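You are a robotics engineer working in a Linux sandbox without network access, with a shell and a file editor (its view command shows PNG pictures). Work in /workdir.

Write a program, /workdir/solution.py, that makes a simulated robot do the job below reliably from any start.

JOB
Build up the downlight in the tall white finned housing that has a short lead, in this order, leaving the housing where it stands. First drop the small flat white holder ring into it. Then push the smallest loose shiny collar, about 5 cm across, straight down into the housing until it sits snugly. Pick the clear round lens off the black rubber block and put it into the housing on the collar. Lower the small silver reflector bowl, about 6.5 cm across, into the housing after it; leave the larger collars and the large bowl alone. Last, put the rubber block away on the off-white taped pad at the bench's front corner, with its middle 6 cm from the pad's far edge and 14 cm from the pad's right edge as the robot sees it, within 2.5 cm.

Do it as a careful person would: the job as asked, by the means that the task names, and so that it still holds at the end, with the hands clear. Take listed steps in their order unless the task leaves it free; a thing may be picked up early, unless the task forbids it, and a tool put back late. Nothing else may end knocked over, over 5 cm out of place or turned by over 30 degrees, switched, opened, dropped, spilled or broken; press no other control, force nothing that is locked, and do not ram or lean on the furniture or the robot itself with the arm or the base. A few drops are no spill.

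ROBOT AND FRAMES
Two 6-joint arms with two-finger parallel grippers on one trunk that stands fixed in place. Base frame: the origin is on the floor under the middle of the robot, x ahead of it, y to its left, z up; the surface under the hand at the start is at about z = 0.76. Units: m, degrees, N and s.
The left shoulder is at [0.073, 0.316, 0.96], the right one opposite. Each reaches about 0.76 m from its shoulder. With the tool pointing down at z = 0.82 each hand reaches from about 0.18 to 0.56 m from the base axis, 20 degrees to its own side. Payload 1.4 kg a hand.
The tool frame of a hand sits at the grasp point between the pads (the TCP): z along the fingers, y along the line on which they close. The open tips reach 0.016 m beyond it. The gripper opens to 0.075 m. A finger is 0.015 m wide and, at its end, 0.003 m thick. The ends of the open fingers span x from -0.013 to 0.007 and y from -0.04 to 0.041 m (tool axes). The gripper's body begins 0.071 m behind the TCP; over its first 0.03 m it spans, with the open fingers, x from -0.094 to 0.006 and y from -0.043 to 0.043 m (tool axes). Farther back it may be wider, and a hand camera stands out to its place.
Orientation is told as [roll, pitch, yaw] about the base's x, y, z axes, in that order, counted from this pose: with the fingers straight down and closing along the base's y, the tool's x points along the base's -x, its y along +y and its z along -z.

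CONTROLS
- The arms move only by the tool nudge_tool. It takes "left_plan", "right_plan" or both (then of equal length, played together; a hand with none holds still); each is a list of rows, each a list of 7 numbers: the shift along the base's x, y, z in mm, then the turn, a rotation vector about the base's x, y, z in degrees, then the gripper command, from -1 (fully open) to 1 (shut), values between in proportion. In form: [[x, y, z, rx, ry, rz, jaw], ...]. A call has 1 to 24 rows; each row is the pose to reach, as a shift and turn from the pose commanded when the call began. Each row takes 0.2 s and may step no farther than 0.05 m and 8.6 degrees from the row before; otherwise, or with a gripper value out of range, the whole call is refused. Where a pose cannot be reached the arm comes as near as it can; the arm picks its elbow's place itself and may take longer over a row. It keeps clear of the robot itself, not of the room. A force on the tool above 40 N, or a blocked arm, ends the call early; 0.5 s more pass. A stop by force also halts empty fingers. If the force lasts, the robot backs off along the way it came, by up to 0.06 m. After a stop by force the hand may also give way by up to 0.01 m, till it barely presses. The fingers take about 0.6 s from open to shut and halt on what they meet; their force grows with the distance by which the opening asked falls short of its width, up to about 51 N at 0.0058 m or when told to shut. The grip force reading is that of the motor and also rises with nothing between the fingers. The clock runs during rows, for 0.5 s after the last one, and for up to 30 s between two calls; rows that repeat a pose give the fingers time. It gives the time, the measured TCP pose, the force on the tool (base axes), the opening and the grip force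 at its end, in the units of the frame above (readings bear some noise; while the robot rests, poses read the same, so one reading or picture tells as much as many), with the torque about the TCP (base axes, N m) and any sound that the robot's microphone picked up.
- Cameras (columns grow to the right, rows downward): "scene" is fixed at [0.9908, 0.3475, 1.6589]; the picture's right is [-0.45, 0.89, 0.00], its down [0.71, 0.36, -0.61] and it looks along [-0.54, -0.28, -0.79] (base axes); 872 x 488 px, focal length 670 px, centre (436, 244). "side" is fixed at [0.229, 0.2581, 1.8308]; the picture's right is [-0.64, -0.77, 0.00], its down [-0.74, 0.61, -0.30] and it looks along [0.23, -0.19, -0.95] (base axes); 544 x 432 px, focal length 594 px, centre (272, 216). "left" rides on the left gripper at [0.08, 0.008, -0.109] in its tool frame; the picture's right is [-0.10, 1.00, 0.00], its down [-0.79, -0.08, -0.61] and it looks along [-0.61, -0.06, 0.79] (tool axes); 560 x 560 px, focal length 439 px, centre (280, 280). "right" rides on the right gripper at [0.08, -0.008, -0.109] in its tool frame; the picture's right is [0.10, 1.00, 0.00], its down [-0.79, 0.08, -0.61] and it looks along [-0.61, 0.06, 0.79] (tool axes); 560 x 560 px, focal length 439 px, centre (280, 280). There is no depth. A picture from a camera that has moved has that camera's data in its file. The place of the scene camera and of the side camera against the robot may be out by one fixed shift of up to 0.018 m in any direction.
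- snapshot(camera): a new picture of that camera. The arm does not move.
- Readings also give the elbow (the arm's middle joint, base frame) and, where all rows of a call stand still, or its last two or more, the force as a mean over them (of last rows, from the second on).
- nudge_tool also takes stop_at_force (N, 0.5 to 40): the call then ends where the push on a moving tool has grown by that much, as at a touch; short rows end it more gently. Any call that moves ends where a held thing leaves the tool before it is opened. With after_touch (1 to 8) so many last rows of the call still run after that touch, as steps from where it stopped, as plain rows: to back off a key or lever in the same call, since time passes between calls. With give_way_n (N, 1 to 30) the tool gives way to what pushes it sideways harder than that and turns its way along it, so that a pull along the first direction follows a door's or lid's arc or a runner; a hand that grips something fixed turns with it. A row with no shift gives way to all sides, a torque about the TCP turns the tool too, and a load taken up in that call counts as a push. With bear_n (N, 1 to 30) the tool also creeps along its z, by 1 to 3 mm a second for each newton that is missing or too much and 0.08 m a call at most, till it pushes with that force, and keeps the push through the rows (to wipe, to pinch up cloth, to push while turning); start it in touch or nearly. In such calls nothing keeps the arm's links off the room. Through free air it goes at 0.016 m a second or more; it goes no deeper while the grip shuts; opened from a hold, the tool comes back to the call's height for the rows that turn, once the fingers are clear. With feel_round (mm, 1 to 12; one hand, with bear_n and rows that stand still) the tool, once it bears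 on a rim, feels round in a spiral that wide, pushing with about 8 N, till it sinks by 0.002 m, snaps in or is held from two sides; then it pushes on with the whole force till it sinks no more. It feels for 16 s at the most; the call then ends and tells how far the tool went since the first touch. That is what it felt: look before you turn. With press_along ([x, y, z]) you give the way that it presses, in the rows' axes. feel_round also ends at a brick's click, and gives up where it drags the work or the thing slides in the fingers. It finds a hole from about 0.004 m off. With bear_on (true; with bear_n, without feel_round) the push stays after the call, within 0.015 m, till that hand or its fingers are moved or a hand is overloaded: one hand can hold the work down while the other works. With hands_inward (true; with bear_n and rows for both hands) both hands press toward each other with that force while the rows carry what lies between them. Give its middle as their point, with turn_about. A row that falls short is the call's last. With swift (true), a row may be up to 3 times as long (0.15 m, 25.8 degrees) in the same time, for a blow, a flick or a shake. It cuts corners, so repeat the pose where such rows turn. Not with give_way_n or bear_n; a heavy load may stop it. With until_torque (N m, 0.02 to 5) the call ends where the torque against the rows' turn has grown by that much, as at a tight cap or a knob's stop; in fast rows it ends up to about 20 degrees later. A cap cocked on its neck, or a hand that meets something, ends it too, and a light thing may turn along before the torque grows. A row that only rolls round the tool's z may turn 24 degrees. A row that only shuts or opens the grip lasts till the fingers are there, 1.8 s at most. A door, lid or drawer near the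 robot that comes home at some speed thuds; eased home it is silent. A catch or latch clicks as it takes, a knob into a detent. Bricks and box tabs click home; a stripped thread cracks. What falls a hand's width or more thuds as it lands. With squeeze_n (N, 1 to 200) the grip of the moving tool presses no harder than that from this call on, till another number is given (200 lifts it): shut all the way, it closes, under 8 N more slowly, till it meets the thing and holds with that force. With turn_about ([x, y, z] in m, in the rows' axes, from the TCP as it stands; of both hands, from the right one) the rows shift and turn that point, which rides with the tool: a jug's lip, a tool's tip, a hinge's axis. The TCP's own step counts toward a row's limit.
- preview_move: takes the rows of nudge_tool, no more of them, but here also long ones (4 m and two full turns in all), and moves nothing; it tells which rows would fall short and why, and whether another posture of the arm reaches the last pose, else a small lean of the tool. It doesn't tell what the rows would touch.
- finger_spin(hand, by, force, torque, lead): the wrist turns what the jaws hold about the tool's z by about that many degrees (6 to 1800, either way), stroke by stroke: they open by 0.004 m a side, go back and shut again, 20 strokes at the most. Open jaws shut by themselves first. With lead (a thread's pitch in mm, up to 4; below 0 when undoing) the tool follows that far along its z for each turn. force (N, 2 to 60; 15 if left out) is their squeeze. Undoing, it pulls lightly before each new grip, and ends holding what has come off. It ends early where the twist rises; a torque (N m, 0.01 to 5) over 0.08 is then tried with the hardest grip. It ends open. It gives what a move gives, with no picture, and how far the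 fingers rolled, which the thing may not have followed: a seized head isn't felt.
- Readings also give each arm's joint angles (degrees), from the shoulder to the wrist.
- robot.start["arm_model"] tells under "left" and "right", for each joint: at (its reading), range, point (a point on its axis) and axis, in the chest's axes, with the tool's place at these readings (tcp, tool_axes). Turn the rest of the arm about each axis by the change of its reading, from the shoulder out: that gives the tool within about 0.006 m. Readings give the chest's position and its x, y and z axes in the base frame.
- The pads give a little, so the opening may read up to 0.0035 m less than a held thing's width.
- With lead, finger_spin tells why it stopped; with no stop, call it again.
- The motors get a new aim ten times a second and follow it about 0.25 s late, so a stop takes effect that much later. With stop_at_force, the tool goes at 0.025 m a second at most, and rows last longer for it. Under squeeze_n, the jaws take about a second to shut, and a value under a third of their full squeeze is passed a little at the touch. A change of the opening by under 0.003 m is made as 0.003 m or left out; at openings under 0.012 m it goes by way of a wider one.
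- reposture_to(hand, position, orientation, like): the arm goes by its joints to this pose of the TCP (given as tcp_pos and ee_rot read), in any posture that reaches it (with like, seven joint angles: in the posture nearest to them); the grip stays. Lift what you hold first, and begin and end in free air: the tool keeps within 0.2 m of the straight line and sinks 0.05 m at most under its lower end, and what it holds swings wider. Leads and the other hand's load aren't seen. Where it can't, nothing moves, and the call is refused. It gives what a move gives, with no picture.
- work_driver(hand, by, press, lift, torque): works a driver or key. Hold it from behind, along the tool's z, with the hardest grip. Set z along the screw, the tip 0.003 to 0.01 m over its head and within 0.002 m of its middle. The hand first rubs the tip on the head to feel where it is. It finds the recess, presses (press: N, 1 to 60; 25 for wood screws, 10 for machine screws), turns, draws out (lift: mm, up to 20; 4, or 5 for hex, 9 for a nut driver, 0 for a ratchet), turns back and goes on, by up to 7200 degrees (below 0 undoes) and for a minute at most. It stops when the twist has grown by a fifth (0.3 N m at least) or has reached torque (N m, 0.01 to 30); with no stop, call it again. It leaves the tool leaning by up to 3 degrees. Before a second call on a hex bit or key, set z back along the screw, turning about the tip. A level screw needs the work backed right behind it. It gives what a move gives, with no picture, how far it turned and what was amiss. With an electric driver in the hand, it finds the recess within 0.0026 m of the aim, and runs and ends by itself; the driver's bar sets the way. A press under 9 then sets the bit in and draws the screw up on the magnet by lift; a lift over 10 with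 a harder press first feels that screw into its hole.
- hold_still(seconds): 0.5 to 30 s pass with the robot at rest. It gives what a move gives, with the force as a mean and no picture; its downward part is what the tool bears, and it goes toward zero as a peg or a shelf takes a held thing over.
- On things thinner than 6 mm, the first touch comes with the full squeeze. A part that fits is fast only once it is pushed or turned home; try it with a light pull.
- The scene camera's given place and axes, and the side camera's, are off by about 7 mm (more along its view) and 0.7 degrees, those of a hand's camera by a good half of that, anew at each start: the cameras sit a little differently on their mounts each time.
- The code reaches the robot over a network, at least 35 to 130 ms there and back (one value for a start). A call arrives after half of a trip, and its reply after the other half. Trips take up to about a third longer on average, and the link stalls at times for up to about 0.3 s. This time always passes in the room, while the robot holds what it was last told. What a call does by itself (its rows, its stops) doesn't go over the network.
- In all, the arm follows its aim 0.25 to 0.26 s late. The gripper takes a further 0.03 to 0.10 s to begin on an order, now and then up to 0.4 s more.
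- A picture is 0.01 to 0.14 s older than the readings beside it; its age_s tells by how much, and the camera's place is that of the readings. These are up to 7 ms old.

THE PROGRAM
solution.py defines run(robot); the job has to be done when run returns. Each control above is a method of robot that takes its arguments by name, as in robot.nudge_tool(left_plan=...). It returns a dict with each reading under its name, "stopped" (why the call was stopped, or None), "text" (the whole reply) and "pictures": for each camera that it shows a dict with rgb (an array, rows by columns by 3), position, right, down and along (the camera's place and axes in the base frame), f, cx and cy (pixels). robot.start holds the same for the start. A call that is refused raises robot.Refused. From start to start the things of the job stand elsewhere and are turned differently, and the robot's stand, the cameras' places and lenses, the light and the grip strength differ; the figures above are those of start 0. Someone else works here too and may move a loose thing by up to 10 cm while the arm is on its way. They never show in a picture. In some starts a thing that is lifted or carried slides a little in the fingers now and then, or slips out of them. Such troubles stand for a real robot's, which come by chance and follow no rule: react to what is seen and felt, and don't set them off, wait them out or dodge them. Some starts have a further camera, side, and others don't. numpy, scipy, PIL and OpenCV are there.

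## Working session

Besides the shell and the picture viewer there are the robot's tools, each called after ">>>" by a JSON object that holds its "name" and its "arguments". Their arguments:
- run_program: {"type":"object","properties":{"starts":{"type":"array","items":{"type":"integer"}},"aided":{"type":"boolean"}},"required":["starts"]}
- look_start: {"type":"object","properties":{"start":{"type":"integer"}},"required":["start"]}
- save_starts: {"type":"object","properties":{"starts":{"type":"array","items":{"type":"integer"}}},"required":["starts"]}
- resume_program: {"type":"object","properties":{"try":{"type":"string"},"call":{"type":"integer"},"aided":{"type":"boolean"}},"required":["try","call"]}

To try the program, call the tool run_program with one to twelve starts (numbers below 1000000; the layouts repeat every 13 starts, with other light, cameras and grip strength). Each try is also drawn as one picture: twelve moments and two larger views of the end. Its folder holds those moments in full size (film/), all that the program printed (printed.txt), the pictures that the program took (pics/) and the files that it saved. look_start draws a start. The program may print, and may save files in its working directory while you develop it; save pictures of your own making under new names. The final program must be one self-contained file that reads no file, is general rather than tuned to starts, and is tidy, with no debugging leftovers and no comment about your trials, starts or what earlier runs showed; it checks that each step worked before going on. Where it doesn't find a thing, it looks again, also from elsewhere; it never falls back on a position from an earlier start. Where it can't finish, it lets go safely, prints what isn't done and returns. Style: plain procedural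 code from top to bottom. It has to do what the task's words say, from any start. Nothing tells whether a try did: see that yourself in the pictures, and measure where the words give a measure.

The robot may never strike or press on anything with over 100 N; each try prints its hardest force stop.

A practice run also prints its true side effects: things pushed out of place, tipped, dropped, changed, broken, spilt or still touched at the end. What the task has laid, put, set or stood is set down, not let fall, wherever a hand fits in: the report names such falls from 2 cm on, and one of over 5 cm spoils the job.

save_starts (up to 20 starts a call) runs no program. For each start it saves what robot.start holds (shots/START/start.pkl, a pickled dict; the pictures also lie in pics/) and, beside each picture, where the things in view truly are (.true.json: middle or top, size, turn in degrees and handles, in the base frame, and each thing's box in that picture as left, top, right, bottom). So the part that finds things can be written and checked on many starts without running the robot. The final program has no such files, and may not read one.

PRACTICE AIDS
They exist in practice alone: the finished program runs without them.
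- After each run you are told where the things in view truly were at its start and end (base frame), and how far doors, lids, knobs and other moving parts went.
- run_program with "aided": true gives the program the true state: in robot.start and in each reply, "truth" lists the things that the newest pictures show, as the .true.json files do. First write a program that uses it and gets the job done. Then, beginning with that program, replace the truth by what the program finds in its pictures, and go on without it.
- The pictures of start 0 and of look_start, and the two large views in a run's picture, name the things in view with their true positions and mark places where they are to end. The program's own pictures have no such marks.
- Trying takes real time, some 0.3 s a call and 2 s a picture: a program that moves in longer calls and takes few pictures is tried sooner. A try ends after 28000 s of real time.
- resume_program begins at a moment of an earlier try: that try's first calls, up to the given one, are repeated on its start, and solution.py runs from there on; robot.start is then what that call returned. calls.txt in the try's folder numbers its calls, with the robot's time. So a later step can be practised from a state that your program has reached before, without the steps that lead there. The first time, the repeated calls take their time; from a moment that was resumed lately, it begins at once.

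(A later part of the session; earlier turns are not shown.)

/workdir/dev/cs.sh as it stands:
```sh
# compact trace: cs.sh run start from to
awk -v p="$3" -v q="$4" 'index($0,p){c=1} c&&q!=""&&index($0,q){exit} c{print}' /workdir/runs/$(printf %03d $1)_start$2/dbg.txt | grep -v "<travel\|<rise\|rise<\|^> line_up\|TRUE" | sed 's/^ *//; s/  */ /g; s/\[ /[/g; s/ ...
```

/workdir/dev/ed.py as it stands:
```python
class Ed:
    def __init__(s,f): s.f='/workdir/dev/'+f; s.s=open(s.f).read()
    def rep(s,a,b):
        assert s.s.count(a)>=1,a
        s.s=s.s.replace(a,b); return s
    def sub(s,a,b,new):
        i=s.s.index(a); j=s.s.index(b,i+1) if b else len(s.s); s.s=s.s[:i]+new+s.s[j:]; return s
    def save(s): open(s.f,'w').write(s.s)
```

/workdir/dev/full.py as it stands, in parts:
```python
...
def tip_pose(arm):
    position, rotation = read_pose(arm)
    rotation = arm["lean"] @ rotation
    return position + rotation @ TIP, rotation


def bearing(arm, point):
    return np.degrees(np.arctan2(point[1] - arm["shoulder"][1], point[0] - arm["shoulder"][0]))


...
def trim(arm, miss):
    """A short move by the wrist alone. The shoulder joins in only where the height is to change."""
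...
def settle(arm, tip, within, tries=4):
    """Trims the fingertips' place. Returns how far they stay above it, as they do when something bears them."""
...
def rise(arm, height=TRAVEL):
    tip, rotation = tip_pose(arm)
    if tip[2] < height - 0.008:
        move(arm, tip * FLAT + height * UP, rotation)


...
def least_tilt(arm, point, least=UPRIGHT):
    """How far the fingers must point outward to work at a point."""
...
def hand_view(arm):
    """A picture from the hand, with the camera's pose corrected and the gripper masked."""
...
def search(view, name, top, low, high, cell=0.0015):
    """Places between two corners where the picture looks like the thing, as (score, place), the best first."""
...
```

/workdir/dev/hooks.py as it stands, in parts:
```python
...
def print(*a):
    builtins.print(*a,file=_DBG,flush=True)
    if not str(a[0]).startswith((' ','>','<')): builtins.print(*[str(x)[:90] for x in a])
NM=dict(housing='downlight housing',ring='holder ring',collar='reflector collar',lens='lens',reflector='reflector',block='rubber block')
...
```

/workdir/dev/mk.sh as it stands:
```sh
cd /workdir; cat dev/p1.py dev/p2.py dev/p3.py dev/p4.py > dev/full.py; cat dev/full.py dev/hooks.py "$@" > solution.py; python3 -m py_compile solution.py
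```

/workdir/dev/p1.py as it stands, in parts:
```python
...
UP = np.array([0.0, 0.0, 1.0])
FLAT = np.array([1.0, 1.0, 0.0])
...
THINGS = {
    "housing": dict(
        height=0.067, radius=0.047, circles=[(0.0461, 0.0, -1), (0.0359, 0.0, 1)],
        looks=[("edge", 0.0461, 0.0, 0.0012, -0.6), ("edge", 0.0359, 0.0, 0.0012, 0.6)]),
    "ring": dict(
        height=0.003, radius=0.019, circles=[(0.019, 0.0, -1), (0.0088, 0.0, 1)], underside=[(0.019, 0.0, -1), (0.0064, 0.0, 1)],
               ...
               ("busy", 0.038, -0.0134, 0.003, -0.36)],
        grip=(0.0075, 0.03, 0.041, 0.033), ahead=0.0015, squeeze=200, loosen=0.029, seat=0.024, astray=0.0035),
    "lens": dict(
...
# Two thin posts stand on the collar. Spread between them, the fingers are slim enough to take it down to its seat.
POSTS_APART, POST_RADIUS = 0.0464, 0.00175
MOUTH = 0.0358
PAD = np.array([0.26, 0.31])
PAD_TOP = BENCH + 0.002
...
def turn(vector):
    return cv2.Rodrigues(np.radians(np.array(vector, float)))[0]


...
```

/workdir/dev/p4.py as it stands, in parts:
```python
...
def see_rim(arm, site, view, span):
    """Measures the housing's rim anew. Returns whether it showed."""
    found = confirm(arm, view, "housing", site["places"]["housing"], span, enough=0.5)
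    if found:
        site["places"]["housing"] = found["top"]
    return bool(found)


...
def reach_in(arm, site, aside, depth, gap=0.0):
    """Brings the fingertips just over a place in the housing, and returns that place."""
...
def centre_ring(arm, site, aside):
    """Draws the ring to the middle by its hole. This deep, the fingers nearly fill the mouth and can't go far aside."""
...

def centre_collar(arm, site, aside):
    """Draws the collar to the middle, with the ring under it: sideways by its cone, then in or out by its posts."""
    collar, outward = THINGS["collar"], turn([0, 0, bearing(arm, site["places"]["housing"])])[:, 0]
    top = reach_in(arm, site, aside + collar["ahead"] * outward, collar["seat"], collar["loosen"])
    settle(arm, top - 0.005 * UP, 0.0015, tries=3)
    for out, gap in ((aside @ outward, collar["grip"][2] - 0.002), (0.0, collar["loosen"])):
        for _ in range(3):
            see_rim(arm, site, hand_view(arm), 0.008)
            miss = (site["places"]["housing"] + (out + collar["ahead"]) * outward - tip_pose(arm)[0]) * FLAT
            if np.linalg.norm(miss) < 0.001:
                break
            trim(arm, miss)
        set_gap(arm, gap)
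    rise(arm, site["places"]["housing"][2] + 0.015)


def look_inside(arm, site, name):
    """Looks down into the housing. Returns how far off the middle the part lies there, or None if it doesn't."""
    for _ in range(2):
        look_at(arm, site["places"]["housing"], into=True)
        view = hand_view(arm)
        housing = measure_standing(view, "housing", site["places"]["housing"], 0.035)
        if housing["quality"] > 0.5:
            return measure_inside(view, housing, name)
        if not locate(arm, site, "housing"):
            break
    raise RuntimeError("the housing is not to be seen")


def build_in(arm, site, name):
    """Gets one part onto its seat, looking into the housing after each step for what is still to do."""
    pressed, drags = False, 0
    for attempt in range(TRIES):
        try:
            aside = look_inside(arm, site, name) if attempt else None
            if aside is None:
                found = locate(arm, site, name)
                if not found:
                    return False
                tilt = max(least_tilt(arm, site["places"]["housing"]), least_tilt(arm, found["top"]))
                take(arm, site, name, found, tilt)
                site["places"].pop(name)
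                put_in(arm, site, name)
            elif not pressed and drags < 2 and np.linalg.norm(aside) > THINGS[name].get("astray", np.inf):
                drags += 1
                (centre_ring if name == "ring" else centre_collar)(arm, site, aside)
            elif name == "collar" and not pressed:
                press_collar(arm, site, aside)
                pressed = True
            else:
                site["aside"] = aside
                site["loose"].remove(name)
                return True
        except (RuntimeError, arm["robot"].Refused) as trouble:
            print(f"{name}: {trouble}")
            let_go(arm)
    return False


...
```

```bash
cd /workdir; W=150 sh dev/cs.sh 98 208 "> sink_loose [0.0005" "> press" | head -45; echo; W=150 sh dev/cs.sh 98 201 "> centre_collar" "> look_inside" | head -45
```

```text
> sink_loose [0.0005] t=67.1 call=74
. 75 move<sink_loose tip [658.8 203. 813.6] 33.5/0 col-H [2 0] bot 788 t1
. 76 sink_loose<g tip [657.3 202.8 812.9] 33.5/0 col-H [0 0] bot 787 t1
[24] rim [653.9 202.9 832.8] d [-0.5 -1.2 -0.6] tilt [-0.1 -0. ] q 0.78
. 78 trim<sink_loose tip [658.7 206.3 813.2] 33.5/0 col-H [2 4] bot 787 t1
[25] rim [654.1 203.5 832.7] d [0.2 0.6 -0.1] tilt [0.1 0. ] q 0.77
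. 80 trim<sink_loose tip [655.8 207.9 812.2] 33.5/0 col-H [-1 5] bot 786 t1
[26] rim [654.2 204. 832.9] d [0.1 0.5 0.2] tilt [0. 0.] q 0.77
. 82 trim<sink_loose tip [657. 208.6 813.7] 33.5/0 col-H [0 6] bot 788 t1
[27] rim [654.1 203.2 832.7] d [-0.2 -0.8 -0.3] tilt [-0.1 -0. ] q 0.77
. 84 trim<sink_loose tip [658.4 207.3 811.3] 33.5/0 col-H [1 4] bot 785 t1
[28] rim [654.2 203. 832.8] d [0.2 -0.2 0.1] tilt [-0.1 0. ] q 0.79
. 86 trim<sink_loose tip [655.9 207.4 811.6] 33.5/0 col-H [-1 5] bot 785 t1
[29] rim [654.5 203.5 832.8] d [0.3 0.5 0. ] tilt [0.1 -0. ] q 0.79
. 88 trim<sink_loose tip [658.3 208.9 813. ] 33.5/0 col-H [1 6] bot 786 t1
[30] rim [654.1 203.1 833. ] d [-0.3 -0.4 0.3] tilt [0.1 -0.1] q 0.80
. 90 trim<sink_loose tip [656.6 207.2 811.1] 33.5/0 col-H [-1 5] bot 784 t1
[31] rim [654.2 202.7 833.1] d [0. -0.4 0. ] tilt [-0.2 0.1] q 0.78
release collar top [653.1 207.8 819.3] off [-3.6 0.6 8.2]
. 92 gap>29.0 tip [656.8 207.2 812. ] 27.7/0 col-H [0 4] bot 776 t0
. 93 gap>29.5 tip [656.9 207.3 812.1] 30.4/0 col-H [0 4] bot 776 t0
> look_inside ['collar'] t=79.8 call=94
[32] look_inside housing [654.7 203. 837.7] d [0.6 0.3 4.6] tilt [0.1 0.6] q 0.95
[33] look_inside collar [655. 206.6 812.9] d [0.6 3.6 -0.8] tilt [4.2 1.1] q 0.62
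[34] look_inside ring [655.9 210.4 803.2] d [1.8 7.2 14.5] tilt [1.1 -0.9] q 0.38
< tip [681.6 217.7 932.4] gap 30.4 [0.6 3.6 -0. ]
> centre_collar [] t=82.1 call=99
. 100 gap>29.0 tip [682. 218.8 932.7] 30.4/0 col-H [0 4] bot 776 t0
[35] rim [654. 200.8 832.2] d [-0.1 -1.9 -0.9] tilt [0.1 -0.1] q 0.95
. 104 move<reach_in tip [655.7 206.3 814.8] 30.4/0 col-H [0 4] bot 776 t0
. 105 trim<settle tip [653.9 202.1 811.4] 30.4/0 col-H [0 4] bot 776 t0
. 106 trim<settle tip [655.9 205.7 816.1] 30.4/0 col-H [0 4] bot 776 t0
. 107 trim<settle tip [657.9 203.3 816.8] 30.4/0 col-H [0 4] bot 776 t0
[36] rim [654.1 202.9 833.3] d [0.1 2.2 1.2] tilt [-0.2 -0. ] q 0.81
. 109 trim<settle tip [656.3 204.9 813.5] 30.4/0 col-H [0 4] bot 776 t0
. 110 trim<settle tip [655.1 206.7 804.8] 30.4/0 col-H [0 4] bot 776 t0
[37] rim [654.6 204.3 832.5] d [0.5 1.4 -0.8] tilt [0.3 -0. ] q 0.77
. 112 trim<centre_collar tip [656.1 203.3 802.7] 30.4/0 col-H [0 4] bot 776 t0
[38] rim [651.7 202.6 831.8] d [-2.9 -1.7 -0.8] tilt [-0.5 -1. ] q 0.73
. 114 trim<centre_collar tip [655.1 202.8 803. ] 30.4/0 col-H [0 4] bot 776 t0
[39] rim [652.2 203.3 832.6] d [0.3 0.8 0.8] tilt [-0.1 -0. ] q 0.76
. 116 trim<centre_collar tip [654.7 204.1 802.6] 30.4/0 col-H [0 3] bot 776 t0
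. 117 gap>39.0 tip [654.6 203.2 802.8] 33.5/0 col-H [0 0] bot 777 t2
[40] rim [652.2 204.3 832.2] d [0.1 1. -0.4] tilt [0.1 0. ] q 0.84
. 119 trim<centre_collar tip [654.8 204.1 802.7] 33.5/0 col-H [0 0] bot 777 t2

> centre_collar [] t=74.1 call=90
. 91 gap>29.0 tip [613.3 13.5 933. ] 30.6/0 col-H [3 -4] bot 776 t0
. 92 travel<reach_in tip [601.6 10.5 904. ] 30.6/0 col-H [3 -4] bot 776 t0
[30] rim [590.3 5.7 836.2] d [2.1 0.2 -0.2] tilt [0.6 0.8] q 0.97
. 96 move<reach_in tip [595.6 -0.4 821.3] 30.6/0 col-H [3 -4] bot 776 t0
[31] rim [590. 2.7 837.1] d [-0.6 -2.7 0.8] tilt [0. -0.2] q 0.89
. 98 trim<settle tip [596.8 -4.8 821.6] 30.6/0 col-H [3 -4] bot 776 t0
. 99 trim<settle tip [595.8 -0.7 817.3] 30.6/0 col-H [3 -4] bot 776 t0
. 100 trim<settle tip [592.7 -1.7 806.2] 30.6/0 col-H [3 -4] bot 776 t0
. 101 trim<settle tip [595.7 -1. 807.5] 30.6/0 col-H [3 -4] bot 776 t0
[32] rim [590. 2.9 836.7] d [-0. 0.2 -0.5] tilt [0.1 0.1] q 0.80
. 103 gap>39.0 tip [597.4 -1.7 807.6] 33.7/0 col-H [3 -4] bot 776 t1
[33] rim [589.5 3.7 836.3] d [-0.4 0.8 -0.4] tilt [-0. 0.1] q 0.81
. 105 trim<centre_collar tip [596.1 -0.8 807.3] 33.7/0 col-H [2 -3] bot 776 t1
[34] rim [589.3 3.2 835.9] d [-0.2 -0.5 -0.3] tilt [0.1 0. ] q 0.81
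. 107 trim<centre_collar tip [593.2 1.1 807.2] 33.7/0 col-H [-1 -1] bot 776 t2
[35] rim [589.6 3.8 835.7] d [0.3 0.6 -0.2] tilt [-0.1 0. ] q 0.76
. 109 trim<centre_collar tip [590. 2.7 807.5] 33.7/0 col-H [-5 0] bot 776 t2
. 110 gap>29.0 tip [587.2 4.4 804.1] 29.9/0 H [592 11 794] t1 col-H [-4 1] bot 776 t1
CC seen [5.2 -1.6] true (array([4.6, -2. , -4. ]), 0) -> (array([-4.9, -1.6, -4. ]), 0) housing moved [0. -1.] tilt 33
```

```bash
cd /workdir; cat > dev/t53.py <<'E'
import re,glob,sys,numpy as np
num=lambda s:np.array([float(x) for x in re.findall(r'-?\d+\.?\d*',s)])
R=[]
for d in sorted(glob.glob('/workdir/runs/0[6-9]*_start*/dbg.txt')):
    if int(d.split('/')[-2][:3])>95: continue
    L=open(d).read().split('\n'); o=[]
    for l in L:
        m=re.search(r"TRUE \[\('ring', \[([^]]*)\], (\d+), \[([^]]*)\].*\('housing', \[([^]]*)\]",l)
        if m: o.append(((num(m[1])-num(m[4]))*1e3,num(m[4])[:2],num(m[3])[0]*1e3))
    if len(o)!=2: continue
    u=o[0][1]-[.073,.316]; dist=np.linalg.norm(u); u=np.r_[u/dist,0]; v=np.cross([0,0,1],u)
    R.append((dist*1e3,o[0][2],o[0][0]@u,o[0][0]@v,o[1][0]@u,o[1][0]@v,o[1][2]))
R=np.array(R); print(len(R)); np.set_printoptions(precision=1,suppress=True)
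print(R.mean(0),R.std(0))
for lo,hi in((0,520),(520,570),(570,700)):
    r=R[(R[:,0]>lo)&(R[:,0]<=hi)]; print(lo,len(r),r.mean(0),r.std(0))
for t in (2.5,3.5,4.5,5.5,7): print(t,'u %.2f v %.2f n %.2f'%((abs(R[:,4])>t).mean(),(abs(R[:,5])>t).mean(),(np.hypot(R[:,4],R[:,5])>t).mean()))
E
python3 dev/t53.py
```

```text
51
[548.1 807.5  -1.9   0.1  -1.8   0.2 776. ] [48.2 10.1  4.4  0.8  4.3  0.9  0. ]
0 13 [481.7 808.8  -2.8   0.9  -2.8   0.9 776. ] [28.4 10.9  4.8  0.6  4.6  0.9  0. ]
520 17 [542.1 807.5  -1.8  -0.1  -1.7   0.1 776. ] [16.  11.   4.5  0.5  4.3  0.6  0. ]
570 21 [594.  806.8  -1.5  -0.2  -1.1  -0.1 776. ] [8.6 8.8 4.  0.7 4.  0.8 0. ]
2.5 u 0.24 v 0.02 n 0.24
3.5 u 0.20 v 0.00 n 0.20
4.5 u 0.18 v 0.00 n 0.18
5.5 u 0.16 v 0.00 n 0.16
7 u 0.14 v 0.00 n 0.14
```

```bash
cd /workdir; cat > dev/t54.py <<'E'
import re,glob,sys,numpy as np
num=lambda s:np.array([float(x) for x in re.findall(r'-?\d+\.?\d*',s)])
R=[];K=[]
for d in sorted(glob.glob('/workdir/runs/0[4-9]*_start*/dbg.txt')):
    S=open(d).read(); L=S.split('\n')
    if 'release reflector' not in S and '095_' not in d: continue
    k=[i for i,l in enumerate(L) if l.startswith("> build_in ['collar'")]
    if not k: continue
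    t=[l for l in L[:k[0]] if l.startswith('<  tip') and l.rstrip().endswith(']')]
    h=[l for l in L[:k[0]] if 'look_inside housing' in l]
    if not t or not h: continue
    a=num(t[-1][t[-1].rindex('['):]); H=num(h[-1][h[-1].index('housing'):])[:2]
    u=H-[73,316]; dist=np.linalg.norm(u); u=np.r_[u/dist,0]; v=np.cross([0,0,1],u)
    R.append((dist,a@u,a@v)); K.append(d.split('/')[-2])
R=np.array(R); print(len(R)); np.set_printoptions(precision=1,suppress=True)
print(R.mean(0),R.std(0))
for t in (2.5,3.5,4.5,5.5,7): print(t,'u %.2f v %.2f n %.2f'%((abs(R[:,1])>t).mean(),(abs(R[:,2])>t).mean(),(np.hypot(R[:,1],R[:,2])>t).mean()))
for k,r in zip(K,R):
    if np.hypot(*r[1:])>3.5: print(k,r)
E
python3 dev/t54.py
```

```text
87
[547.6  -0.1   0.4] [44.8  2.4  1.4]
2.5 u 0.17 v 0.02 n 0.18
3.5 u 0.09 v 0.02 n 0.10
4.5 u 0.03 v 0.02 n 0.07
5.5 u 0.03 v 0.01 n 0.05
7 u 0.01 v 0.01 n 0.02
043_start16 [453.7  13.7  -1.2]
051_start40 [527.7   4.4   1.3]
053_start101 [515.2  -3.7   0.9]
059_start113 [556.9  -3.9  -0.5]
063_start109 [554.4  -4.1 -10.6]
063_start124 [594.1  -6.    0.9]
067_start134 [576.8  -5.6  -0. ]
084_start175 [607.1  -1.6   5. ]
095_start179 [515.2  -3.6   0.2]
```

```bash
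cd /workdir; python3 - <<'E'
import sys; sys.path.insert(0,'/workdir/dev')
from ed import Ed
e=Ed('p4.py')
e.sub('def centre_collar','def look_inside','''def centre_collar(arm, site, aside, sideways):
    """Straddles the collar's cone and shoves it sideways to the middle, with the ring under it."""
    top = reach_in(arm, site, aside, THINGS["collar"]["seat"], THINGS["collar"]["loosen"])
    settle(arm, top - 0.005 * UP, 0.0015, tries=3)
    goal = aside - (aside @ sideways + CONE_PLAY * np.sign(aside @ sideways)) * sideways
    for _ in range(3):
        see_rim(arm, site, hand_view(arm), 0.008)
        miss = (site["places"]["housing"] + goal - tip_pose(arm)[0]) * FLAT
        if np.linalg.norm(miss) < 0.001:
            break
        trim(arm, miss)
    rise(arm, site["places"]["housing"][2] + 0.015)


''')
e.rep('''            aside = look_inside(arm, site, name) if attempt else None
''','''            aside = look_inside(arm, site, name) if attempt else None
            sideways = turn([0, 0, bearing(arm, site["places"]["housing"])])[:, 1]
''')
e.rep('''            elif not pressed and drags < 2 and np.linalg.norm(aside) > THINGS[name].get("astray", np.inf):
                drags += 1
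                (centre_ring if name == "ring" else centre_collar)(arm, site, aside)
''','''            elif name == "ring" and drags < 2 and np.linalg.norm(aside) > THINGS[name]["astray"]:
                drags += 1
                centre_ring(arm, site, aside)
            elif name == "collar" and drags < 2 and not pressed and abs(aside @ sideways) > THINGS[name]["astray"]:
                # Its posts stand to either side, and one of them would be in the reflector's way.
                drags += 1
                centre_collar(arm, site, aside, sideways)
''')
e.save()
e=Ed('p1.py'); e.rep("POSTS_APART, POST_RADIUS = 0.0464, 0.00175\n","POSTS_APART, POST_RADIUS = 0.0464, 0.00175\nCONE_PLAY = 0.0025\n").rep('astray=0.0035','astray=0.003').save()
E
cat > dev/x50.py <<'E'

_cc=centre_collar
def centre_collar(arm,site,aside,sw):
    def tr():
        T={x['name']:x for x in arm['robot'].snapshot(camera='scene')['truth']}; T.update({x['name']:x for x in arm['robot'].snapshot(camera='left')['truth']})
        u=turn([0,0,bearing(arm,site['places']['housing'])]); h=T[NM['housing']]; c=T.get(NM['collar'])
        return np.array(h['centre'])*1e3, (u.T@(np.array(c['centre'])-h['centre'])*1e3,c.get('tilt')) if c else None, u
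    a=tr(); _cc(arm,site,aside,sw); b=tr()
    print(' CC seen',(a[2].T@aside*1e3)[:2],'true',a[1],'->',b[1],'housing moved',(b[0]-a[0])[:2],'tilt',least_tilt(arm,site['places']['housing']))
_sl=sink_loose
def sink_loose(arm,site,aside,within):
    if arm['load']['name']=='ring':
        rng=np.random.default_rng(int(site['places']['housing'][0]*1e6))
        aside=turn([0,0,bearing(arm,site['places']['housing'])+rng.choice([90,-90])+rng.uniform(-45,45)])[:,0]*0.005
    return _sl(arm,site,aside,within)
def put_block_away(site): return True
E
sh dev/mk.sh dev/x50.py
cat > dev/t55.py <<'E'
import re,glob,sys,numpy as np
num=lambda s:np.array([float(x) for x in re.findall(r'-?\d+\.?\d*',s)])
R=[]
for d in sorted(glob.glob(sys.argv[1])):
    L=open(d).read().split('\n')
    for i,l in enumerate(L):
        if l.startswith('  release reflector'):
            top=num(l)[:3]; r=[x for x in L[:i] if 'confirm housing' in x][-1]; rim=num(r[r.index('housing'):])[:3]
            T=[x for x in L[i:i+8] if "TRUE [('reflector" in x]
            if len(T)<2: continue
            t=[num(x) for x in T]
            R.append((top[2]-rim[2]+7,t[0][4]*1e3,t[0][3],t[1][4]*1e3,t[1][3],d.split('/')[-2]))
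A=np.array([r[:5] for r in R]); print(len(A),A.mean(0).round(1),A.std(0).round(1)); print(np.percentile(A[:,0],[0,5,50,90,95,100]).round(1))
for r in R:
    if r[0]>2.5 or r[4]>2 or len(R)<15: print(np.round(r[:5],1),r[5])
E
python3 dev/t55.py '/workdir/runs/0[5-9]*_start*/dbg.txt'
```

```text
75 [ -0.9 793.3   1.2 793.1   1.1] [7.  7.  1.3 7.  1.6]
[-36.5  -3.4   0.6   2.6   2.9   5.2]
[  2.9 797.    1.  795.    0. ] 050_start30
[  2.7 795.    1.  795.    1. ] 051_start38
[  2.9 795.    1.  795.    1. ] 053_start101
[ -2.8 784.   10.  778.   14. ] 053_start109
[  2.9 795.    1.  795.    1. ] 059_start114
[  3.1 795.    1.  795.    1. ] 059_start116
[  2.8 795.    1.  795.    1. ] 067_start129
[  3. 796.   0. 796.   0.] 068_start140
[  0.9 794.    3.  793.    3. ] 068_start143
[  5.2 797.    1.  795.    1. ] 084_start166
```

>>> {"name": "run_program", "arguments": {"starts": [221,227,225,226,228,229,230,231], "aided": true}}

```text
start 221: the program ran to its end; ended at 183 s after 209 calls; force stops 0; side effects: none; picture: runs/099_start221/film.png
truly, at the start (base frame, m): holder ring middle [0.568, 0.358, 0.762], turned 149.0 degrees; downlight housing middle [0.655, 0.204, 0.794], turned -23.0 degrees; reflector collar middle [0.46, 0.14, 0.774], turned -90.0 degrees; first housing mouth top [0.655, 0.204, 0.775], turned -15.0 degrees; lens middle [0.44, 0.24, 0.785], turned -90.0 degrees; reflector middle [0.48, 0.34, 0.776], turned -90.0 degrees; rubber block middle [0.44, 0.24, 0.772], turned -90.0 degrees; taped work pad top [0.434, -0.082, 0.762], turned -90.0 degrees; right driver bit middle [0.425, -0.205, 0.917], turned to -0.0 degrees (shut 0.0, open 360.0); right torque collar middle [0.425, -0.205, 0.971], turned to 60.0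 degrees (shut 0.0, open 200.0); tape roll middle [0.549, -0.268, 0.786], turned -90.0 degrees; right start lever middle [0.438, -0.226, 1.057], turned to -0.0 degrees (shut 0.0, open 4.0); tissue paper middle [0.364, -0.115, 0.762], its own corners [[0.324, -0.096, 0.762], [0.345, -0.155, 0.762], [0.403, -0.133, 0.762], [0.382, -0.075, 0.762]], 100% lying open; LED test bulb middle [0.467, -0.401, 0.69], turned 0.0 degrees; electric screwdriver middle [0.426, -0.205, 1.085], turned -60.0 degrees; rail light plug middle [0.604, -0.411, 0.701], turned 180.0 degrees
truly, at the end (base frame, m): holder ring middle [0.652, 0.201, 0.778], turned 133.0 degrees; downlight housing middle [0.655, 0.204, 0.794], turned -21.0 degrees; reflector collar middle [0.653, 0.203, 0.79], turned -99.0 degrees; first housing mouth top [0.655, 0.204, 0.775], turned -13.0 degrees; lens middle [0.653, 0.204, 0.805], turned -98.0 degrees; reflector middle [0.655, 0.204, 0.812], turned -105.0 degrees; rubber block middle [0.44, 0.24, 0.772], turned -90.0 degrees; taped work pad top [0.434, -0.082, 0.762], turned -90.0 degrees; right driver bit middle [0.425, -0.205, 0.917], turned to -0.0 degrees (shut 0.0, open 360.0); right torque collar middle [0.425, -0.205, 0.971], turned to 60.0 degrees (shut 0.0, open 200.0); downlight lead middle [0.634, 0.159, 0.764]; tape roll middle [0.549, -0.268, 0.786], turned -90.0 degrees; right start lever middle [0.438, -0.226, 1.057], turned to -0.0 degrees (shut 0.0, open 4.0); lead connector middle [0.605, 0.133, 0.763], turned -53.0 degrees; tissue paper middle [0.364, -0.115, 0.762], its own corners [[0.324, -0.096, 0.762], [0.345, -0.155, 0.762], [0.403, -0.133, 0.762], [0.382, -0.075, 0.762]], 100% lying open; LED test bulb middle [0.467, -0.401, 0.69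], turned 0.0 degrees
truly, parts that move: right driver bit turns from 0 (shut) to 360 (open) degrees: -0 at the start, -0 to -0 on the way, -0 at the end; right torque collar turns from 0 (shut) to 200 (open) degrees: 60 at the start, 60 to 60 on the way, 60 at the end; right start lever turns from 0 (shut) to 4 (open) degrees: -0 at the start, -0 to -0 on the way, -0 at the end; first housing left screw turns from 1800 (shut) to 0 (open) degrees: -0 at the start, -0 to -0 on the way, -0 at the end
done
calls 209 pics 68 real 229 s cpu 16

start 227: the program ran to its end; ended at 162 s after 194 calls; force stops 0; side effects: none; picture: runs/099_start227/film.png
truly, at the start (base frame, m): holder ring middle [0.515, 0.127, 0.762], turned 3.0 degrees; downlight housing middle [0.593, 0.011, 0.794], turned -10.0 degrees; reflector collar middle [0.41, -0.06, 0.774], turned -90.0 degrees; first housing mouth top [0.593, 0.011, 0.775], turned -2.0 degrees; lens middle [0.39, 0.04, 0.785], turned -90.0 degrees; reflector middle [0.43, 0.14, 0.776], turned -90.0 degrees; rubber block middle [0.39, 0.04, 0.772], turned -90.0 degrees; taped work pad top [0.384, -0.282, 0.762], turned -90.0 degrees; right torque collar middle [0.375, -0.405, 0.971], turned to 60.0 degrees (shut 0.0, open 200.0); electric screwdriver middle [0.376, -0.405, 1.085], turned -60.0 degrees; right driver bit middle [0.374, -0.405, 0.917], turned to -0.0 degrees (shut 0.0, open 360.0); tissue paper middle [0.36, 0.256, 0.762], its own corners [[0.351, 0.253, 0.764], [0.356, 0.247, 0.76], [0.369, 0.258, 0.76], [0.363, 0.265, 0.76]], 100% lying open; right start lever middle [0.388, -0.426, 1.057], turned to -0.0 degrees (shut 0.0, open 4.0); tissue paper middle [0.313, -0.315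, 0.762], its own corners [[0.274, -0.296, 0.762], [0.295, -0.355, 0.762], [0.353, -0.333, 0.762], [0.332, -0.275, 0.762]], 100% lying open; small downlight housing middle [0.541, -0.269, 0.783], turned -90.0 degrees; lead connector middle [0.559, -0.069, 0.763], turned -40.0 degrees
truly, at the end (base frame, m): holder ring middle [0.597, 0.003, 0.778], turned -9.0 degrees; downlight housing middle [0.593, 0.011, 0.794], turned -10.0 degrees; reflector collar middle [0.596, 0.006, 0.79], turned -124.0 degrees; first housing mouth top [0.593, 0.011, 0.775], turned -2.0 degrees; lens middle [0.595, 0.008, 0.805], turned -121.0 degrees; reflector middle [0.593, 0.01, 0.812], turned -96.0 degrees; rubber block middle [0.39, 0.04, 0.772], turned -90.0 degrees; taped work pad top [0.384, -0.282, 0.762], turned -90.0 degrees; downlight lead middle [0.581, -0.038, 0.764]; lead connector middle [0.559, -0.069, 0.763], turned -40.0 degrees; screw bag middle [0.672, -0.161, 0.784]; electric screwdriver middle [0.376, -0.405, 1.085], turned -60.0 degrees; right start lever middle [0.388, -0.426, 1.057], turned to -0.0 degrees (shut 0.0, open 4.0); right torque collar middle [0.375, -0.405, 0.971], turned to 60.0 degrees (shut 0.0, open 200.0); right driver bit middle [0.374, -0.405, 0.917], turned to -0.0 degrees (shut 0.0, open 360.0); small downlight housing middle [0.541, -0.269, 0.783], turned -90.0 degrees
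truly, parts that move: right torque collar turns from 0 (shut) to 200 (open) degrees: 60 at the start, 60 to 60 on the way, 60 at the end; right driver bit turns from 0 (shut) to 360 (open) degrees: -0 at the start, -0 to -0 on the way, -0 at the end; right start lever turns from 0 (shut) to 4 (open) degrees: -0 at the start, -0 to -0 on the way, -0 at the end; first housing left screw turns from 1800 (shut) to 0 (open) degrees: -0 at the start, -0 to -0 on the way, -0 at the end
done
calls 194 pics 60 real 207 s cpu 16

start 225: the program ran to its end; ended at 204 s after 224 calls; force stops 0; side effects: none; picture: runs/099_start225/film.png
truly, at the start (base frame, m): holder ring middle [0.552, 0.354, 0.762], turned -3.0 degrees; downlight housing middle [0.626, 0.158, 0.794], turned -125.0 degrees; reflector collar middle [0.41, 0.04, 0.774], turned -90.0 degrees; first housing mouth top [0.626, 0.158, 0.775], turned -117.0 degrees; lens middle [0.39, 0.14, 0.785], turned -90.0 degrees; reflector middle [0.43, 0.24, 0.776], turned -90.0 degrees; rubber block middle [0.39, 0.14, 0.772], turned -90.0 degrees; taped work pad top [0.384, -0.182, 0.762], turned -90.0 degrees; right torque collar middle [0.375, -0.305, 0.971], turned to 60.0 degrees (shut 0.0, open 200.0); electric screwdriver middle [0.376, -0.305, 1.085], turned -60.0 degrees; right driver bit middle [0.374, -0.305, 0.917], turned to -0.0 degrees (shut 0.0, open 360.0); right start lever middle [0.388, -0.326, 1.057], turned to -0.0 degrees (shut 0.0, open 4.0); tissue paper middle [0.314, -0.215, 0.762], its own corners [[0.274, -0.196, 0.762], [0.295, -0.255, 0.762], [0.353, -0.233, 0.762], [0.332, -0.175, 0.762]], 100% lying open; tissue paper middle [0.36, 0.356, 0.762], its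 own corners [[0.351, 0.353, 0.764], [0.356, 0.347, 0.76], [0.369, 0.358, 0.76], [0.363, 0.365, 0.76]], 100% lying open; large reflector collar middle [0.418, 0.702, 0.78], turned -22.0 degrees; small downlight housing middle [0.541, -0.169, 0.783], turned -90.0 degrees
truly, at the end (base frame, m): holder ring middle [0.631, 0.16, 0.778], turned -25.0 degrees; downlight housing middle [0.627, 0.158, 0.794], turned -125.0 degrees; reflector collar middle [0.631, 0.158, 0.79], turned -107.0 degrees; first housing mouth top [0.627, 0.158, 0.775], turned -117.0 degrees; lens middle [0.629, 0.16, 0.805], turned -106.0 degrees; reflector middle [0.627, 0.158, 0.812], turned -94.0 degrees; rubber block middle [0.39, 0.14, 0.772], turned -90.0 degrees; taped work pad top [0.384, -0.182, 0.762], turned -90.0 degrees; downlight lead middle [0.587, 0.189, 0.764]; lead connector middle [0.568, 0.223, 0.763], turned -155.0 degrees; electric screwdriver middle [0.376, -0.305, 1.085], turned -60.0 degrees; right start lever middle [0.388, -0.326, 1.057], turned to -0.0 degrees (shut 0.0, open 4.0); right torque collar middle [0.375, -0.305, 0.971], turned to 60.0 degrees (shut 0.0, open 200.0); screw bag middle [0.672, -0.061, 0.784]; right driver bit middle [0.374, -0.305, 0.917], turned to -0.0 degrees (shut 0.0, open 360.0); screw middle [0.934, 0.124, 0.762], turned -15.0 degrees
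truly, parts that move: right torque collar turns from 0 (shut) to 200 (open) degrees: 60 at the start, 60 to 60 on the way, 60 at the end; right driver bit turns from 0 (shut) to 360 (open) degrees: -0 at the start, -0 to -0 on the way, -0 at the end; right start lever turns from 0 (shut) to 4 (open) degrees: -0 at the start, -0 to -0 on the way, -0 at the end
reflector: the reflector is not to be seen under the hand
done
calls 224 pics 72 real 248 s cpu 18

start 226: the program ran to its end; ended at 173 s after 208 calls; force stops 0; side effects: none; picture: runs/099_start226/film.png
truly, at the start (base frame, m): holder ring middle [0.516, 0.435, 0.762], turned -82.0 degrees; downlight housing middle [0.598, 0.131, 0.794], turned -64.0 degrees; reflector collar middle [0.41, 0.09, 0.774], turned -90.0 degrees; first housing mouth top [0.598, 0.131, 0.775], turned -56.0 degrees; lens middle [0.39, 0.19, 0.785], turned -90.0 degrees; reflector middle [0.43, 0.29, 0.776], turned -90.0 degrees; rubber block middle [0.39, 0.19, 0.772], turned -90.0 degrees; taped work pad top [0.384, -0.132, 0.762], turned -90.0 degrees; right torque collar middle [0.375, -0.255, 0.971], turned to 60.0 degrees (shut 0.0, open 200.0); electric screwdriver middle [0.376, -0.255, 1.085], turned -60.0 degrees; right driver bit middle [0.374, -0.255, 0.917], turned to -0.0 degrees (shut 0.0, open 360.0); right start lever middle [0.388, -0.276, 1.057], turned to -0.0 degrees (shut 0.0, open 4.0); tissue paper middle [0.314, -0.165, 0.762], its own corners [[0.274, -0.146, 0.762], [0.295, -0.205, 0.762], [0.353, -0.183, 0.762], [0.332, -0.125, 0.762]], 100% lying open; tissue paper middle [0.36, 0.406, 0.762], its own corners [[0.351, 0.403, 0.764], [0.356, 0.397, 0.76], [0.369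, 0.408, 0.76], [0.363, 0.415, 0.76]], 100% lying open; small downlight housing middle [0.541, -0.119, 0.783], turned -90.0 degrees; lead connector middle [0.513, 0.111, 0.763], turned -94.0 degrees
truly, at the end (base frame, m): holder ring middle [0.597, 0.134, 0.778], turned -115.0 degrees; downlight housing middle [0.597, 0.131, 0.794], turned -64.0 degrees; reflector collar middle [0.596, 0.132, 0.79], turned -105.0 degrees; first housing mouth top [0.597, 0.131, 0.775], turned -56.0 degrees; lens middle [0.597, 0.131, 0.805], turned -106.0 degrees; reflector middle [0.597, 0.131, 0.812], turned -106.0 degrees; rubber block middle [0.39, 0.19, 0.772], turned -90.0 degrees; taped work pad top [0.384, -0.132, 0.762], turned -90.0 degrees; downlight lead middle [0.552, 0.112, 0.764]; electric screwdriver middle [0.376, -0.255, 1.085], turned -60.0 degrees; lead connector middle [0.513, 0.111, 0.763], turned -94.0 degrees; screw bag middle [0.673, -0.012, 0.783]; right start lever middle [0.388, -0.276, 1.057], turned to -0.0 degrees (shut 0.0, open 4.0); right torque collar middle [0.375, -0.255, 0.971], turned to 60.0 degrees (shut 0.0, open 200.0); right driver bit middle [0.374, -0.255, 0.917], turned to -0.0 degrees (shut 0.0, open 360.0); small downlight housing middle [0.541, -0.119, 0.783], turned -90.0 degrees
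truly, parts that move: right torque collar turns from 0 (shut) to 200 (open) degrees: 60 at the start, 60 to 60 on the way, 60 at the end; right driver bit turns from 0 (shut) to 360 (open) degrees: -0 at the start, -0 to -0 on the way, -0 at the end; right start lever turns from 0 (shut) to 4 (open) degrees: -0 at the start, -0 to -0 on the way, -0 at the end
done
calls 208 pics 66 real 214 s cpu 16

start 228: the program ran to its end; ended at 180 s after 194 calls; force stops 0; side effects: none; picture: runs/099_start228/film.png
truly, at the start (base frame, m): holder ring middle [0.6, 0.202, 0.762], turned -92.0 degrees; downlight housing middle [0.597, 0.033, 0.794], turned 115.0 degrees; reflector collar middle [0.41, -0.01, 0.774], turned -90.0 degrees; first housing mouth top [0.597, 0.033, 0.775], turned 123.0 degrees; lens middle [0.39, 0.09, 0.785], turned -90.0 degrees; reflector middle [0.43, 0.19, 0.776], turned -90.0 degrees; rubber block middle [0.39, 0.09, 0.772], turned -90.0 degrees; taped work pad top [0.384, -0.232, 0.762], turned -90.0 degrees; right torque collar middle [0.375, -0.355, 0.971], turned to 60.0 degrees (shut 0.0, open 200.0); electric screwdriver middle [0.376, -0.355, 1.085], turned -60.0 degrees; right driver bit middle [0.374, -0.355, 0.917], turned to -0.0 degrees (shut 0.0, open 360.0); right start lever middle [0.388, -0.376, 1.057], turned to -0.0 degrees (shut 0.0, open 4.0); tissue paper middle [0.314, -0.265, 0.762], its own corners [[0.274, -0.246, 0.762], [0.295, -0.305, 0.762], [0.353, -0.283, 0.762], [0.332, -0.225, 0.762]], 100% lying open; tissue paper middle [0.36, 0.306, 0.762], its own corners [[0.351, 0.303, 0.764], [0.356, 0.297, 0.76], [0.369, 0.308, 0.76], [0.363, 0.315, 0.76]], 100% lying open; small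 downlight housing middle [0.541, -0.219, 0.783], turned -90.0 degrees; large reflector collar middle [0.418, 0.652, 0.78], turned -22.0 degrees
truly, at the end (base frame, m): holder ring middle [0.609, 0.025, 0.777], turned -86.0 degrees; downlight housing middle [0.598, 0.032, 0.794], turned 115.0 degrees; reflector collar middle [0.603, 0.031, 0.792], turned -111.0 degrees; first housing mouth top [0.598, 0.032, 0.775], turned 123.0 degrees; lens middle [0.601, 0.033, 0.807], turned -113.0 degrees; reflector middle [0.597, 0.032, 0.812], turned -98.0 degrees; rubber block middle [0.39, 0.09, 0.772], turned -90.0 degrees; taped work pad top [0.384, -0.232, 0.762], turned -90.0 degrees; downlight lead middle [0.643, 0.051, 0.764]; lead connector middle [0.682, 0.051, 0.763], turned 86.0 degrees; electric screwdriver middle [0.376, -0.355, 1.085], turned -60.0 degrees; screw bag middle [0.672, -0.111, 0.784]; right start lever middle [0.388, -0.376, 1.057], turned to -0.0 degrees (shut 0.0, open 4.0); right torque collar middle [0.375, -0.355, 0.971], turned to 60.0 degrees (shut 0.0, open 200.0); right driver bit middle [0.374, -0.355, 0.917], turned to -0.0 degrees (shut 0.0, open 360.0); small downlight housing middle [0.541, -0.219, 0.783], turned -90.0 degrees
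truly, parts that move: right torque collar turns from 0 (shut) to 200 (open) degrees: 60 at the start, 60 to 60 on the way, 60 at the end; right driver bit turns from 0 (shut) to 360 (open) degrees: -0 at the start, -0 to -0 on the way, -0 at the end; right start lever turns from 0 (shut) to 4 (open) degrees: -0 at the start, -0 to -0 on the way, -0 at the end; first housing right screw turns from 1800 (shut) to 0 (open) degrees: -0 at the start, -0 to -0 on the way, -0 at the end
done
calls 194 pics 56 real 225 s cpu 15

start 229: the program ran to its end; ended at 203 s after 233 calls; force stops 0; side effects: none; picture: runs/099_start229/film.png
truly, at the start (base frame, m): holder ring middle [0.593, 0.202, 0.762], turned 20.0 degrees; downlight housing middle [0.572, 0.058, 0.794], turned 121.0 degrees; reflector collar middle [0.41, -0.01, 0.774], turned -90.0 degrees; first housing mouth top [0.572, 0.058, 0.775], turned 129.0 degrees; lens middle [0.39, 0.09, 0.785], turned -90.0 degrees; reflector middle [0.43, 0.19, 0.776], turned -90.0 degrees; rubber block middle [0.39, 0.09, 0.772], turned -90.0 degrees; taped work pad top [0.384, -0.232, 0.762], turned -90.0 degrees; right torque collar middle [0.375, -0.355, 0.971], turned to 60.0 degrees (shut 0.0, open 200.0); electric screwdriver middle [0.376, -0.355, 1.085], turned -60.0 degrees; right driver bit middle [0.374, -0.355, 0.917], turned to -0.0 degrees (shut 0.0, open 360.0); tissue paper middle [0.314, -0.265, 0.762], its own corners [[0.274, -0.246, 0.762], [0.295, -0.305, 0.762], [0.353, -0.283, 0.762], [0.332, -0.225, 0.762]], 100% lying open; tissue paper middle [0.36, 0.306, 0.762], its own corners [[0.351, 0.303, 0.764], [0.356, 0.297, 0.76], [0.369, 0.308, 0.76], [0.363, 0.315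, 0.76]], 100% lying open; right start lever middle [0.388, -0.376, 1.057], turned to -0.0 degrees (shut 0.0, open 4.0); large reflector collar middle [0.418, 0.652, 0.78], turned -22.0 degrees; small downlight housing middle [0.541, -0.219, 0.783], turned -90.0 degrees
truly, at the end (base frame, m): holder ring middle [0.572, 0.057, 0.778], turned 3.0 degrees; downlight housing middle [0.571, 0.058, 0.794], turned 120.0 degrees; reflector collar middle [0.572, 0.057, 0.79], turned -120.0 degrees; first housing mouth top [0.571, 0.058, 0.775], turned 128.0 degrees; lens middle [0.574, 0.056, 0.805], turned -117.0 degrees; reflector middle [0.571, 0.058, 0.812], turned -92.0 degrees; rubber block middle [0.39, 0.09, 0.772], turned -90.0 degrees; taped work pad top [0.384, -0.232, 0.762], turned -90.0 degrees; downlight lead middle [0.615, 0.081, 0.764]; lead connector middle [0.654, 0.084, 0.763], turned 91.0 degrees; screw bag middle [0.672, -0.111, 0.784]; electric screwdriver middle [0.376, -0.355, 1.085], turned -60.0 degrees; right torque collar middle [0.375, -0.355, 0.971], turned to 60.0 degrees (shut 0.0, open 200.0); right start lever middle [0.388, -0.376, 1.057], turned to -0.0 degrees (shut 0.0, open 4.0); right driver bit middle [0.374, -0.355, 0.917], turned to -0.0 degrees (shut 0.0, open 360.0); small downlight housing middle [0.541, -0.219, 0.783], turned -90.0 degrees
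truly, parts that move: right torque collar turns from 0 (shut) to 200 (open) degrees: 60 at the start, 60 to 60 on the way, 60 at the end; right driver bit turns from 0 (shut) to 360 (open) degrees: -0 at the start, -0 to -0 on the way, -0 at the end; right start lever turns from 0 (shut) to 4 (open) degrees: -0 at the start, -0 to -0 on the way, -0 at the end
reflector: the reflector is not to be seen under the hand
done
calls 233 pics 74 real 253 s cpu 17

start 230: the program ran to its end; ended at 174 s after 215 calls; force stops 0; side effects: none; picture: runs/099_start230/film.png
truly, at the start (base frame, m): holder ring middle [0.62, 0.364, 0.762], turned 21.0 degrees; downlight housing middle [0.62, 0.203, 0.794], turned -34.0 degrees; reflector collar middle [0.41, 0.09, 0.774], turned -90.0 degrees; first housing mouth top [0.62, 0.203, 0.775], turned -26.0 degrees; lens middle [0.39, 0.19, 0.785], turned -90.0 degrees; reflector middle [0.43, 0.29, 0.776], turned -90.0 degrees; rubber block middle [0.39, 0.19, 0.772], turned -90.0 degrees; taped work pad top [0.384, -0.132, 0.762], turned -90.0 degrees; right driver bit middle [0.375, -0.255, 0.917], turned to -0.0 degrees (shut 0.0, open 360.0); right torque collar middle [0.375, -0.255, 0.971], turned to 60.0 degrees (shut 0.0, open 200.0); tape roll middle [0.499, -0.318, 0.786], turned -90.0 degrees; LED test bulb middle [0.417, -0.451, 0.69], turned 0.0 degrees; right start lever middle [0.388, -0.276, 1.057], turned to -0.0 degrees (shut 0.0, open 4.0); rail light plug middle [0.554, -0.461, 0.701], turned 180.0 degrees; electric screwdriver middle [0.376, -0.255, 1.085], turned -60.0 degrees; tissue paper middle [0.314, -0.165, 0.762], its own corners [[0.274, -0.146, 0.762], [0.295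, -0.205, 0.762], [0.353, -0.183, 0.762], [0.332, -0.125, 0.762]], 100% lying open
truly, at the end (base frame, m): holder ring middle [0.629, 0.205, 0.777], turned 14.0 degrees; downlight housing middle [0.62, 0.203, 0.794], turned -34.0 degrees; reflector collar middle [0.619, 0.205, 0.792], turned -84.0 degrees; first housing mouth top [0.62, 0.203, 0.775], turned -26.0 degrees; lens middle [0.622, 0.204, 0.808], turned -98.0 degrees; reflector middle [0.62, 0.203, 0.812], turned -99.0 degrees; rubber block middle [0.39, 0.19, 0.772], turned -90.0 degrees; taped work pad top [0.384, -0.132, 0.762], turned -90.0 degrees; right driver bit middle [0.375, -0.255, 0.917], turned to -0.0 degrees (shut 0.0, open 360.0); right torque collar middle [0.375, -0.255, 0.971], turned to 60.0 degrees (shut 0.0, open 200.0); tape roll middle [0.499, -0.318, 0.786], turned -90.0 degrees; downlight lead middle [0.59, 0.163, 0.764]; LED test bulb middle [0.417, -0.451, 0.69], turned 0.0 degrees; lead connector middle [0.557, 0.143, 0.763], turned -64.0 degrees; right start lever middle [0.388, -0.276, 1.057], turned to -0.0 degrees (shut 0.0, open 4.0); rail light plug middle [0.554, -0.461, 0.701], turned 180.0 degrees
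truly, parts that move: right driver bit turns from 0 (shut) to 360 (open) degrees: -0 at the start, -0 to -0 on the way, -0 at the end; right torque collar turns from 0 (shut) to 200 (open) degrees: 60 at the start, 60 to 60 on the way, 60 at the end; right start lever turns from 0 (shut) to 4 (open) degrees: -0 at the start, -0 to -0 on the way, -0 at the end
done
calls 215 pics 67 real 220 s cpu 16

start 231: the program ran to its end; ended at 184 s after 212 calls; force stops 0; side effects: none; picture: runs/099_start231/film.png
truly, at the start (base frame, m): holder ring middle [0.58, 0.275, 0.762], turned 167.0 degrees; downlight housing middle [0.516, 0.05, 0.794], turned 4.0 degrees; reflector collar middle [0.41, -0.01, 0.774], turned -90.0 degrees; first housing mouth top [0.516, 0.05, 0.775], turned 12.0 degrees; lens middle [0.39, 0.09, 0.785], turned -90.0 degrees; reflector middle [0.43, 0.19, 0.776], turned -90.0 degrees; rubber block middle [0.39, 0.09, 0.772], turned -90.0 degrees; taped work pad top [0.384, -0.232, 0.762], turned -90.0 degrees; right torque collar middle [0.375, -0.355, 0.971], turned to 60.0 degrees (shut 0.0, open 200.0); electric screwdriver middle [0.376, -0.355, 1.085], turned -60.0 degrees; right driver bit middle [0.374, -0.355, 0.917], turned to -0.0 degrees (shut 0.0, open 360.0); tissue paper middle [0.314, -0.265, 0.762], its own corners [[0.274, -0.246, 0.762], [0.295, -0.305, 0.762], [0.353, -0.283, 0.762], [0.332, -0.225, 0.762]], 100% lying open; right start lever middle [0.388, -0.376, 1.057], turned to -0.0 degrees (shut 0.0, open 4.0); tissue paper middle [0.36, 0.306, 0.762], its own corners [[0.351, 0.303, 0.764], [0.356, 0.297, 0.76], [0.369, 0.308, 0.76], [0.363, 0.315, 0.76]], 100% lying open; large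 reflector collar middle [0.418, 0.652, 0.78], turned -22.0 degrees; lead connector middle [0.502, -0.036, 0.763], turned -27.0 degrees
truly, at the end (base frame, m): holder ring middle [0.514, 0.048, 0.778], turned 141.0 degrees; downlight housing middle [0.516, 0.05, 0.794], turned 4.0 degrees; reflector collar middle [0.516, 0.049, 0.79], turned -118.0 degrees; first housing mouth top [0.516, 0.05, 0.775], turned 12.0 degrees; lens middle [0.518, 0.048, 0.805], turned -115.0 degrees; reflector middle [0.515, 0.05, 0.812], turned -102.0 degrees; rubber block middle [0.39, 0.09, 0.772], turned -90.0 degrees; taped work pad top [0.384, -0.232, 0.762], turned -90.0 degrees; downlight lead middle [0.516, 0.0, 0.764]; lead connector middle [0.502, -0.036, 0.763], turned -27.0 degrees; screw bag middle [0.672, -0.111, 0.784]; electric screwdriver middle [0.376, -0.355, 1.085], turned -60.0 degrees; right start lever middle [0.388, -0.376, 1.057], turned to -0.0 degrees (shut 0.0, open 4.0); right torque collar middle [0.375, -0.355, 0.971], turned to 60.0 degrees (shut 0.0, open 200.0); right driver bit middle [0.374, -0.355, 0.917], turned to -0.0 degrees (shut 0.0, open 360.0); small downlight housing middle [0.541, -0.219, 0.783], turned -90.0 degrees
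truly, parts that move: right torque collar turns from 0 (shut) to 200 (open) degrees: 60 at the start, 60 to 60 on the way, 60 at the end; right driver bit turns from 0 (shut) to 360 (open) degrees: -0 at the start, -0 to -0 on the way, -0 at the end; right start lever turns from 0 (shut) to 4 (open) degrees: -0 at the start, -0 to -0 on the way, -0 at the end; first housing left screw turns from 1800 (shut) to 0 (open) degrees: -0 at the start, -0 to -0 on the way, -0 at the end
done
calls 212 pics 65 real 220 s cpu 15
```

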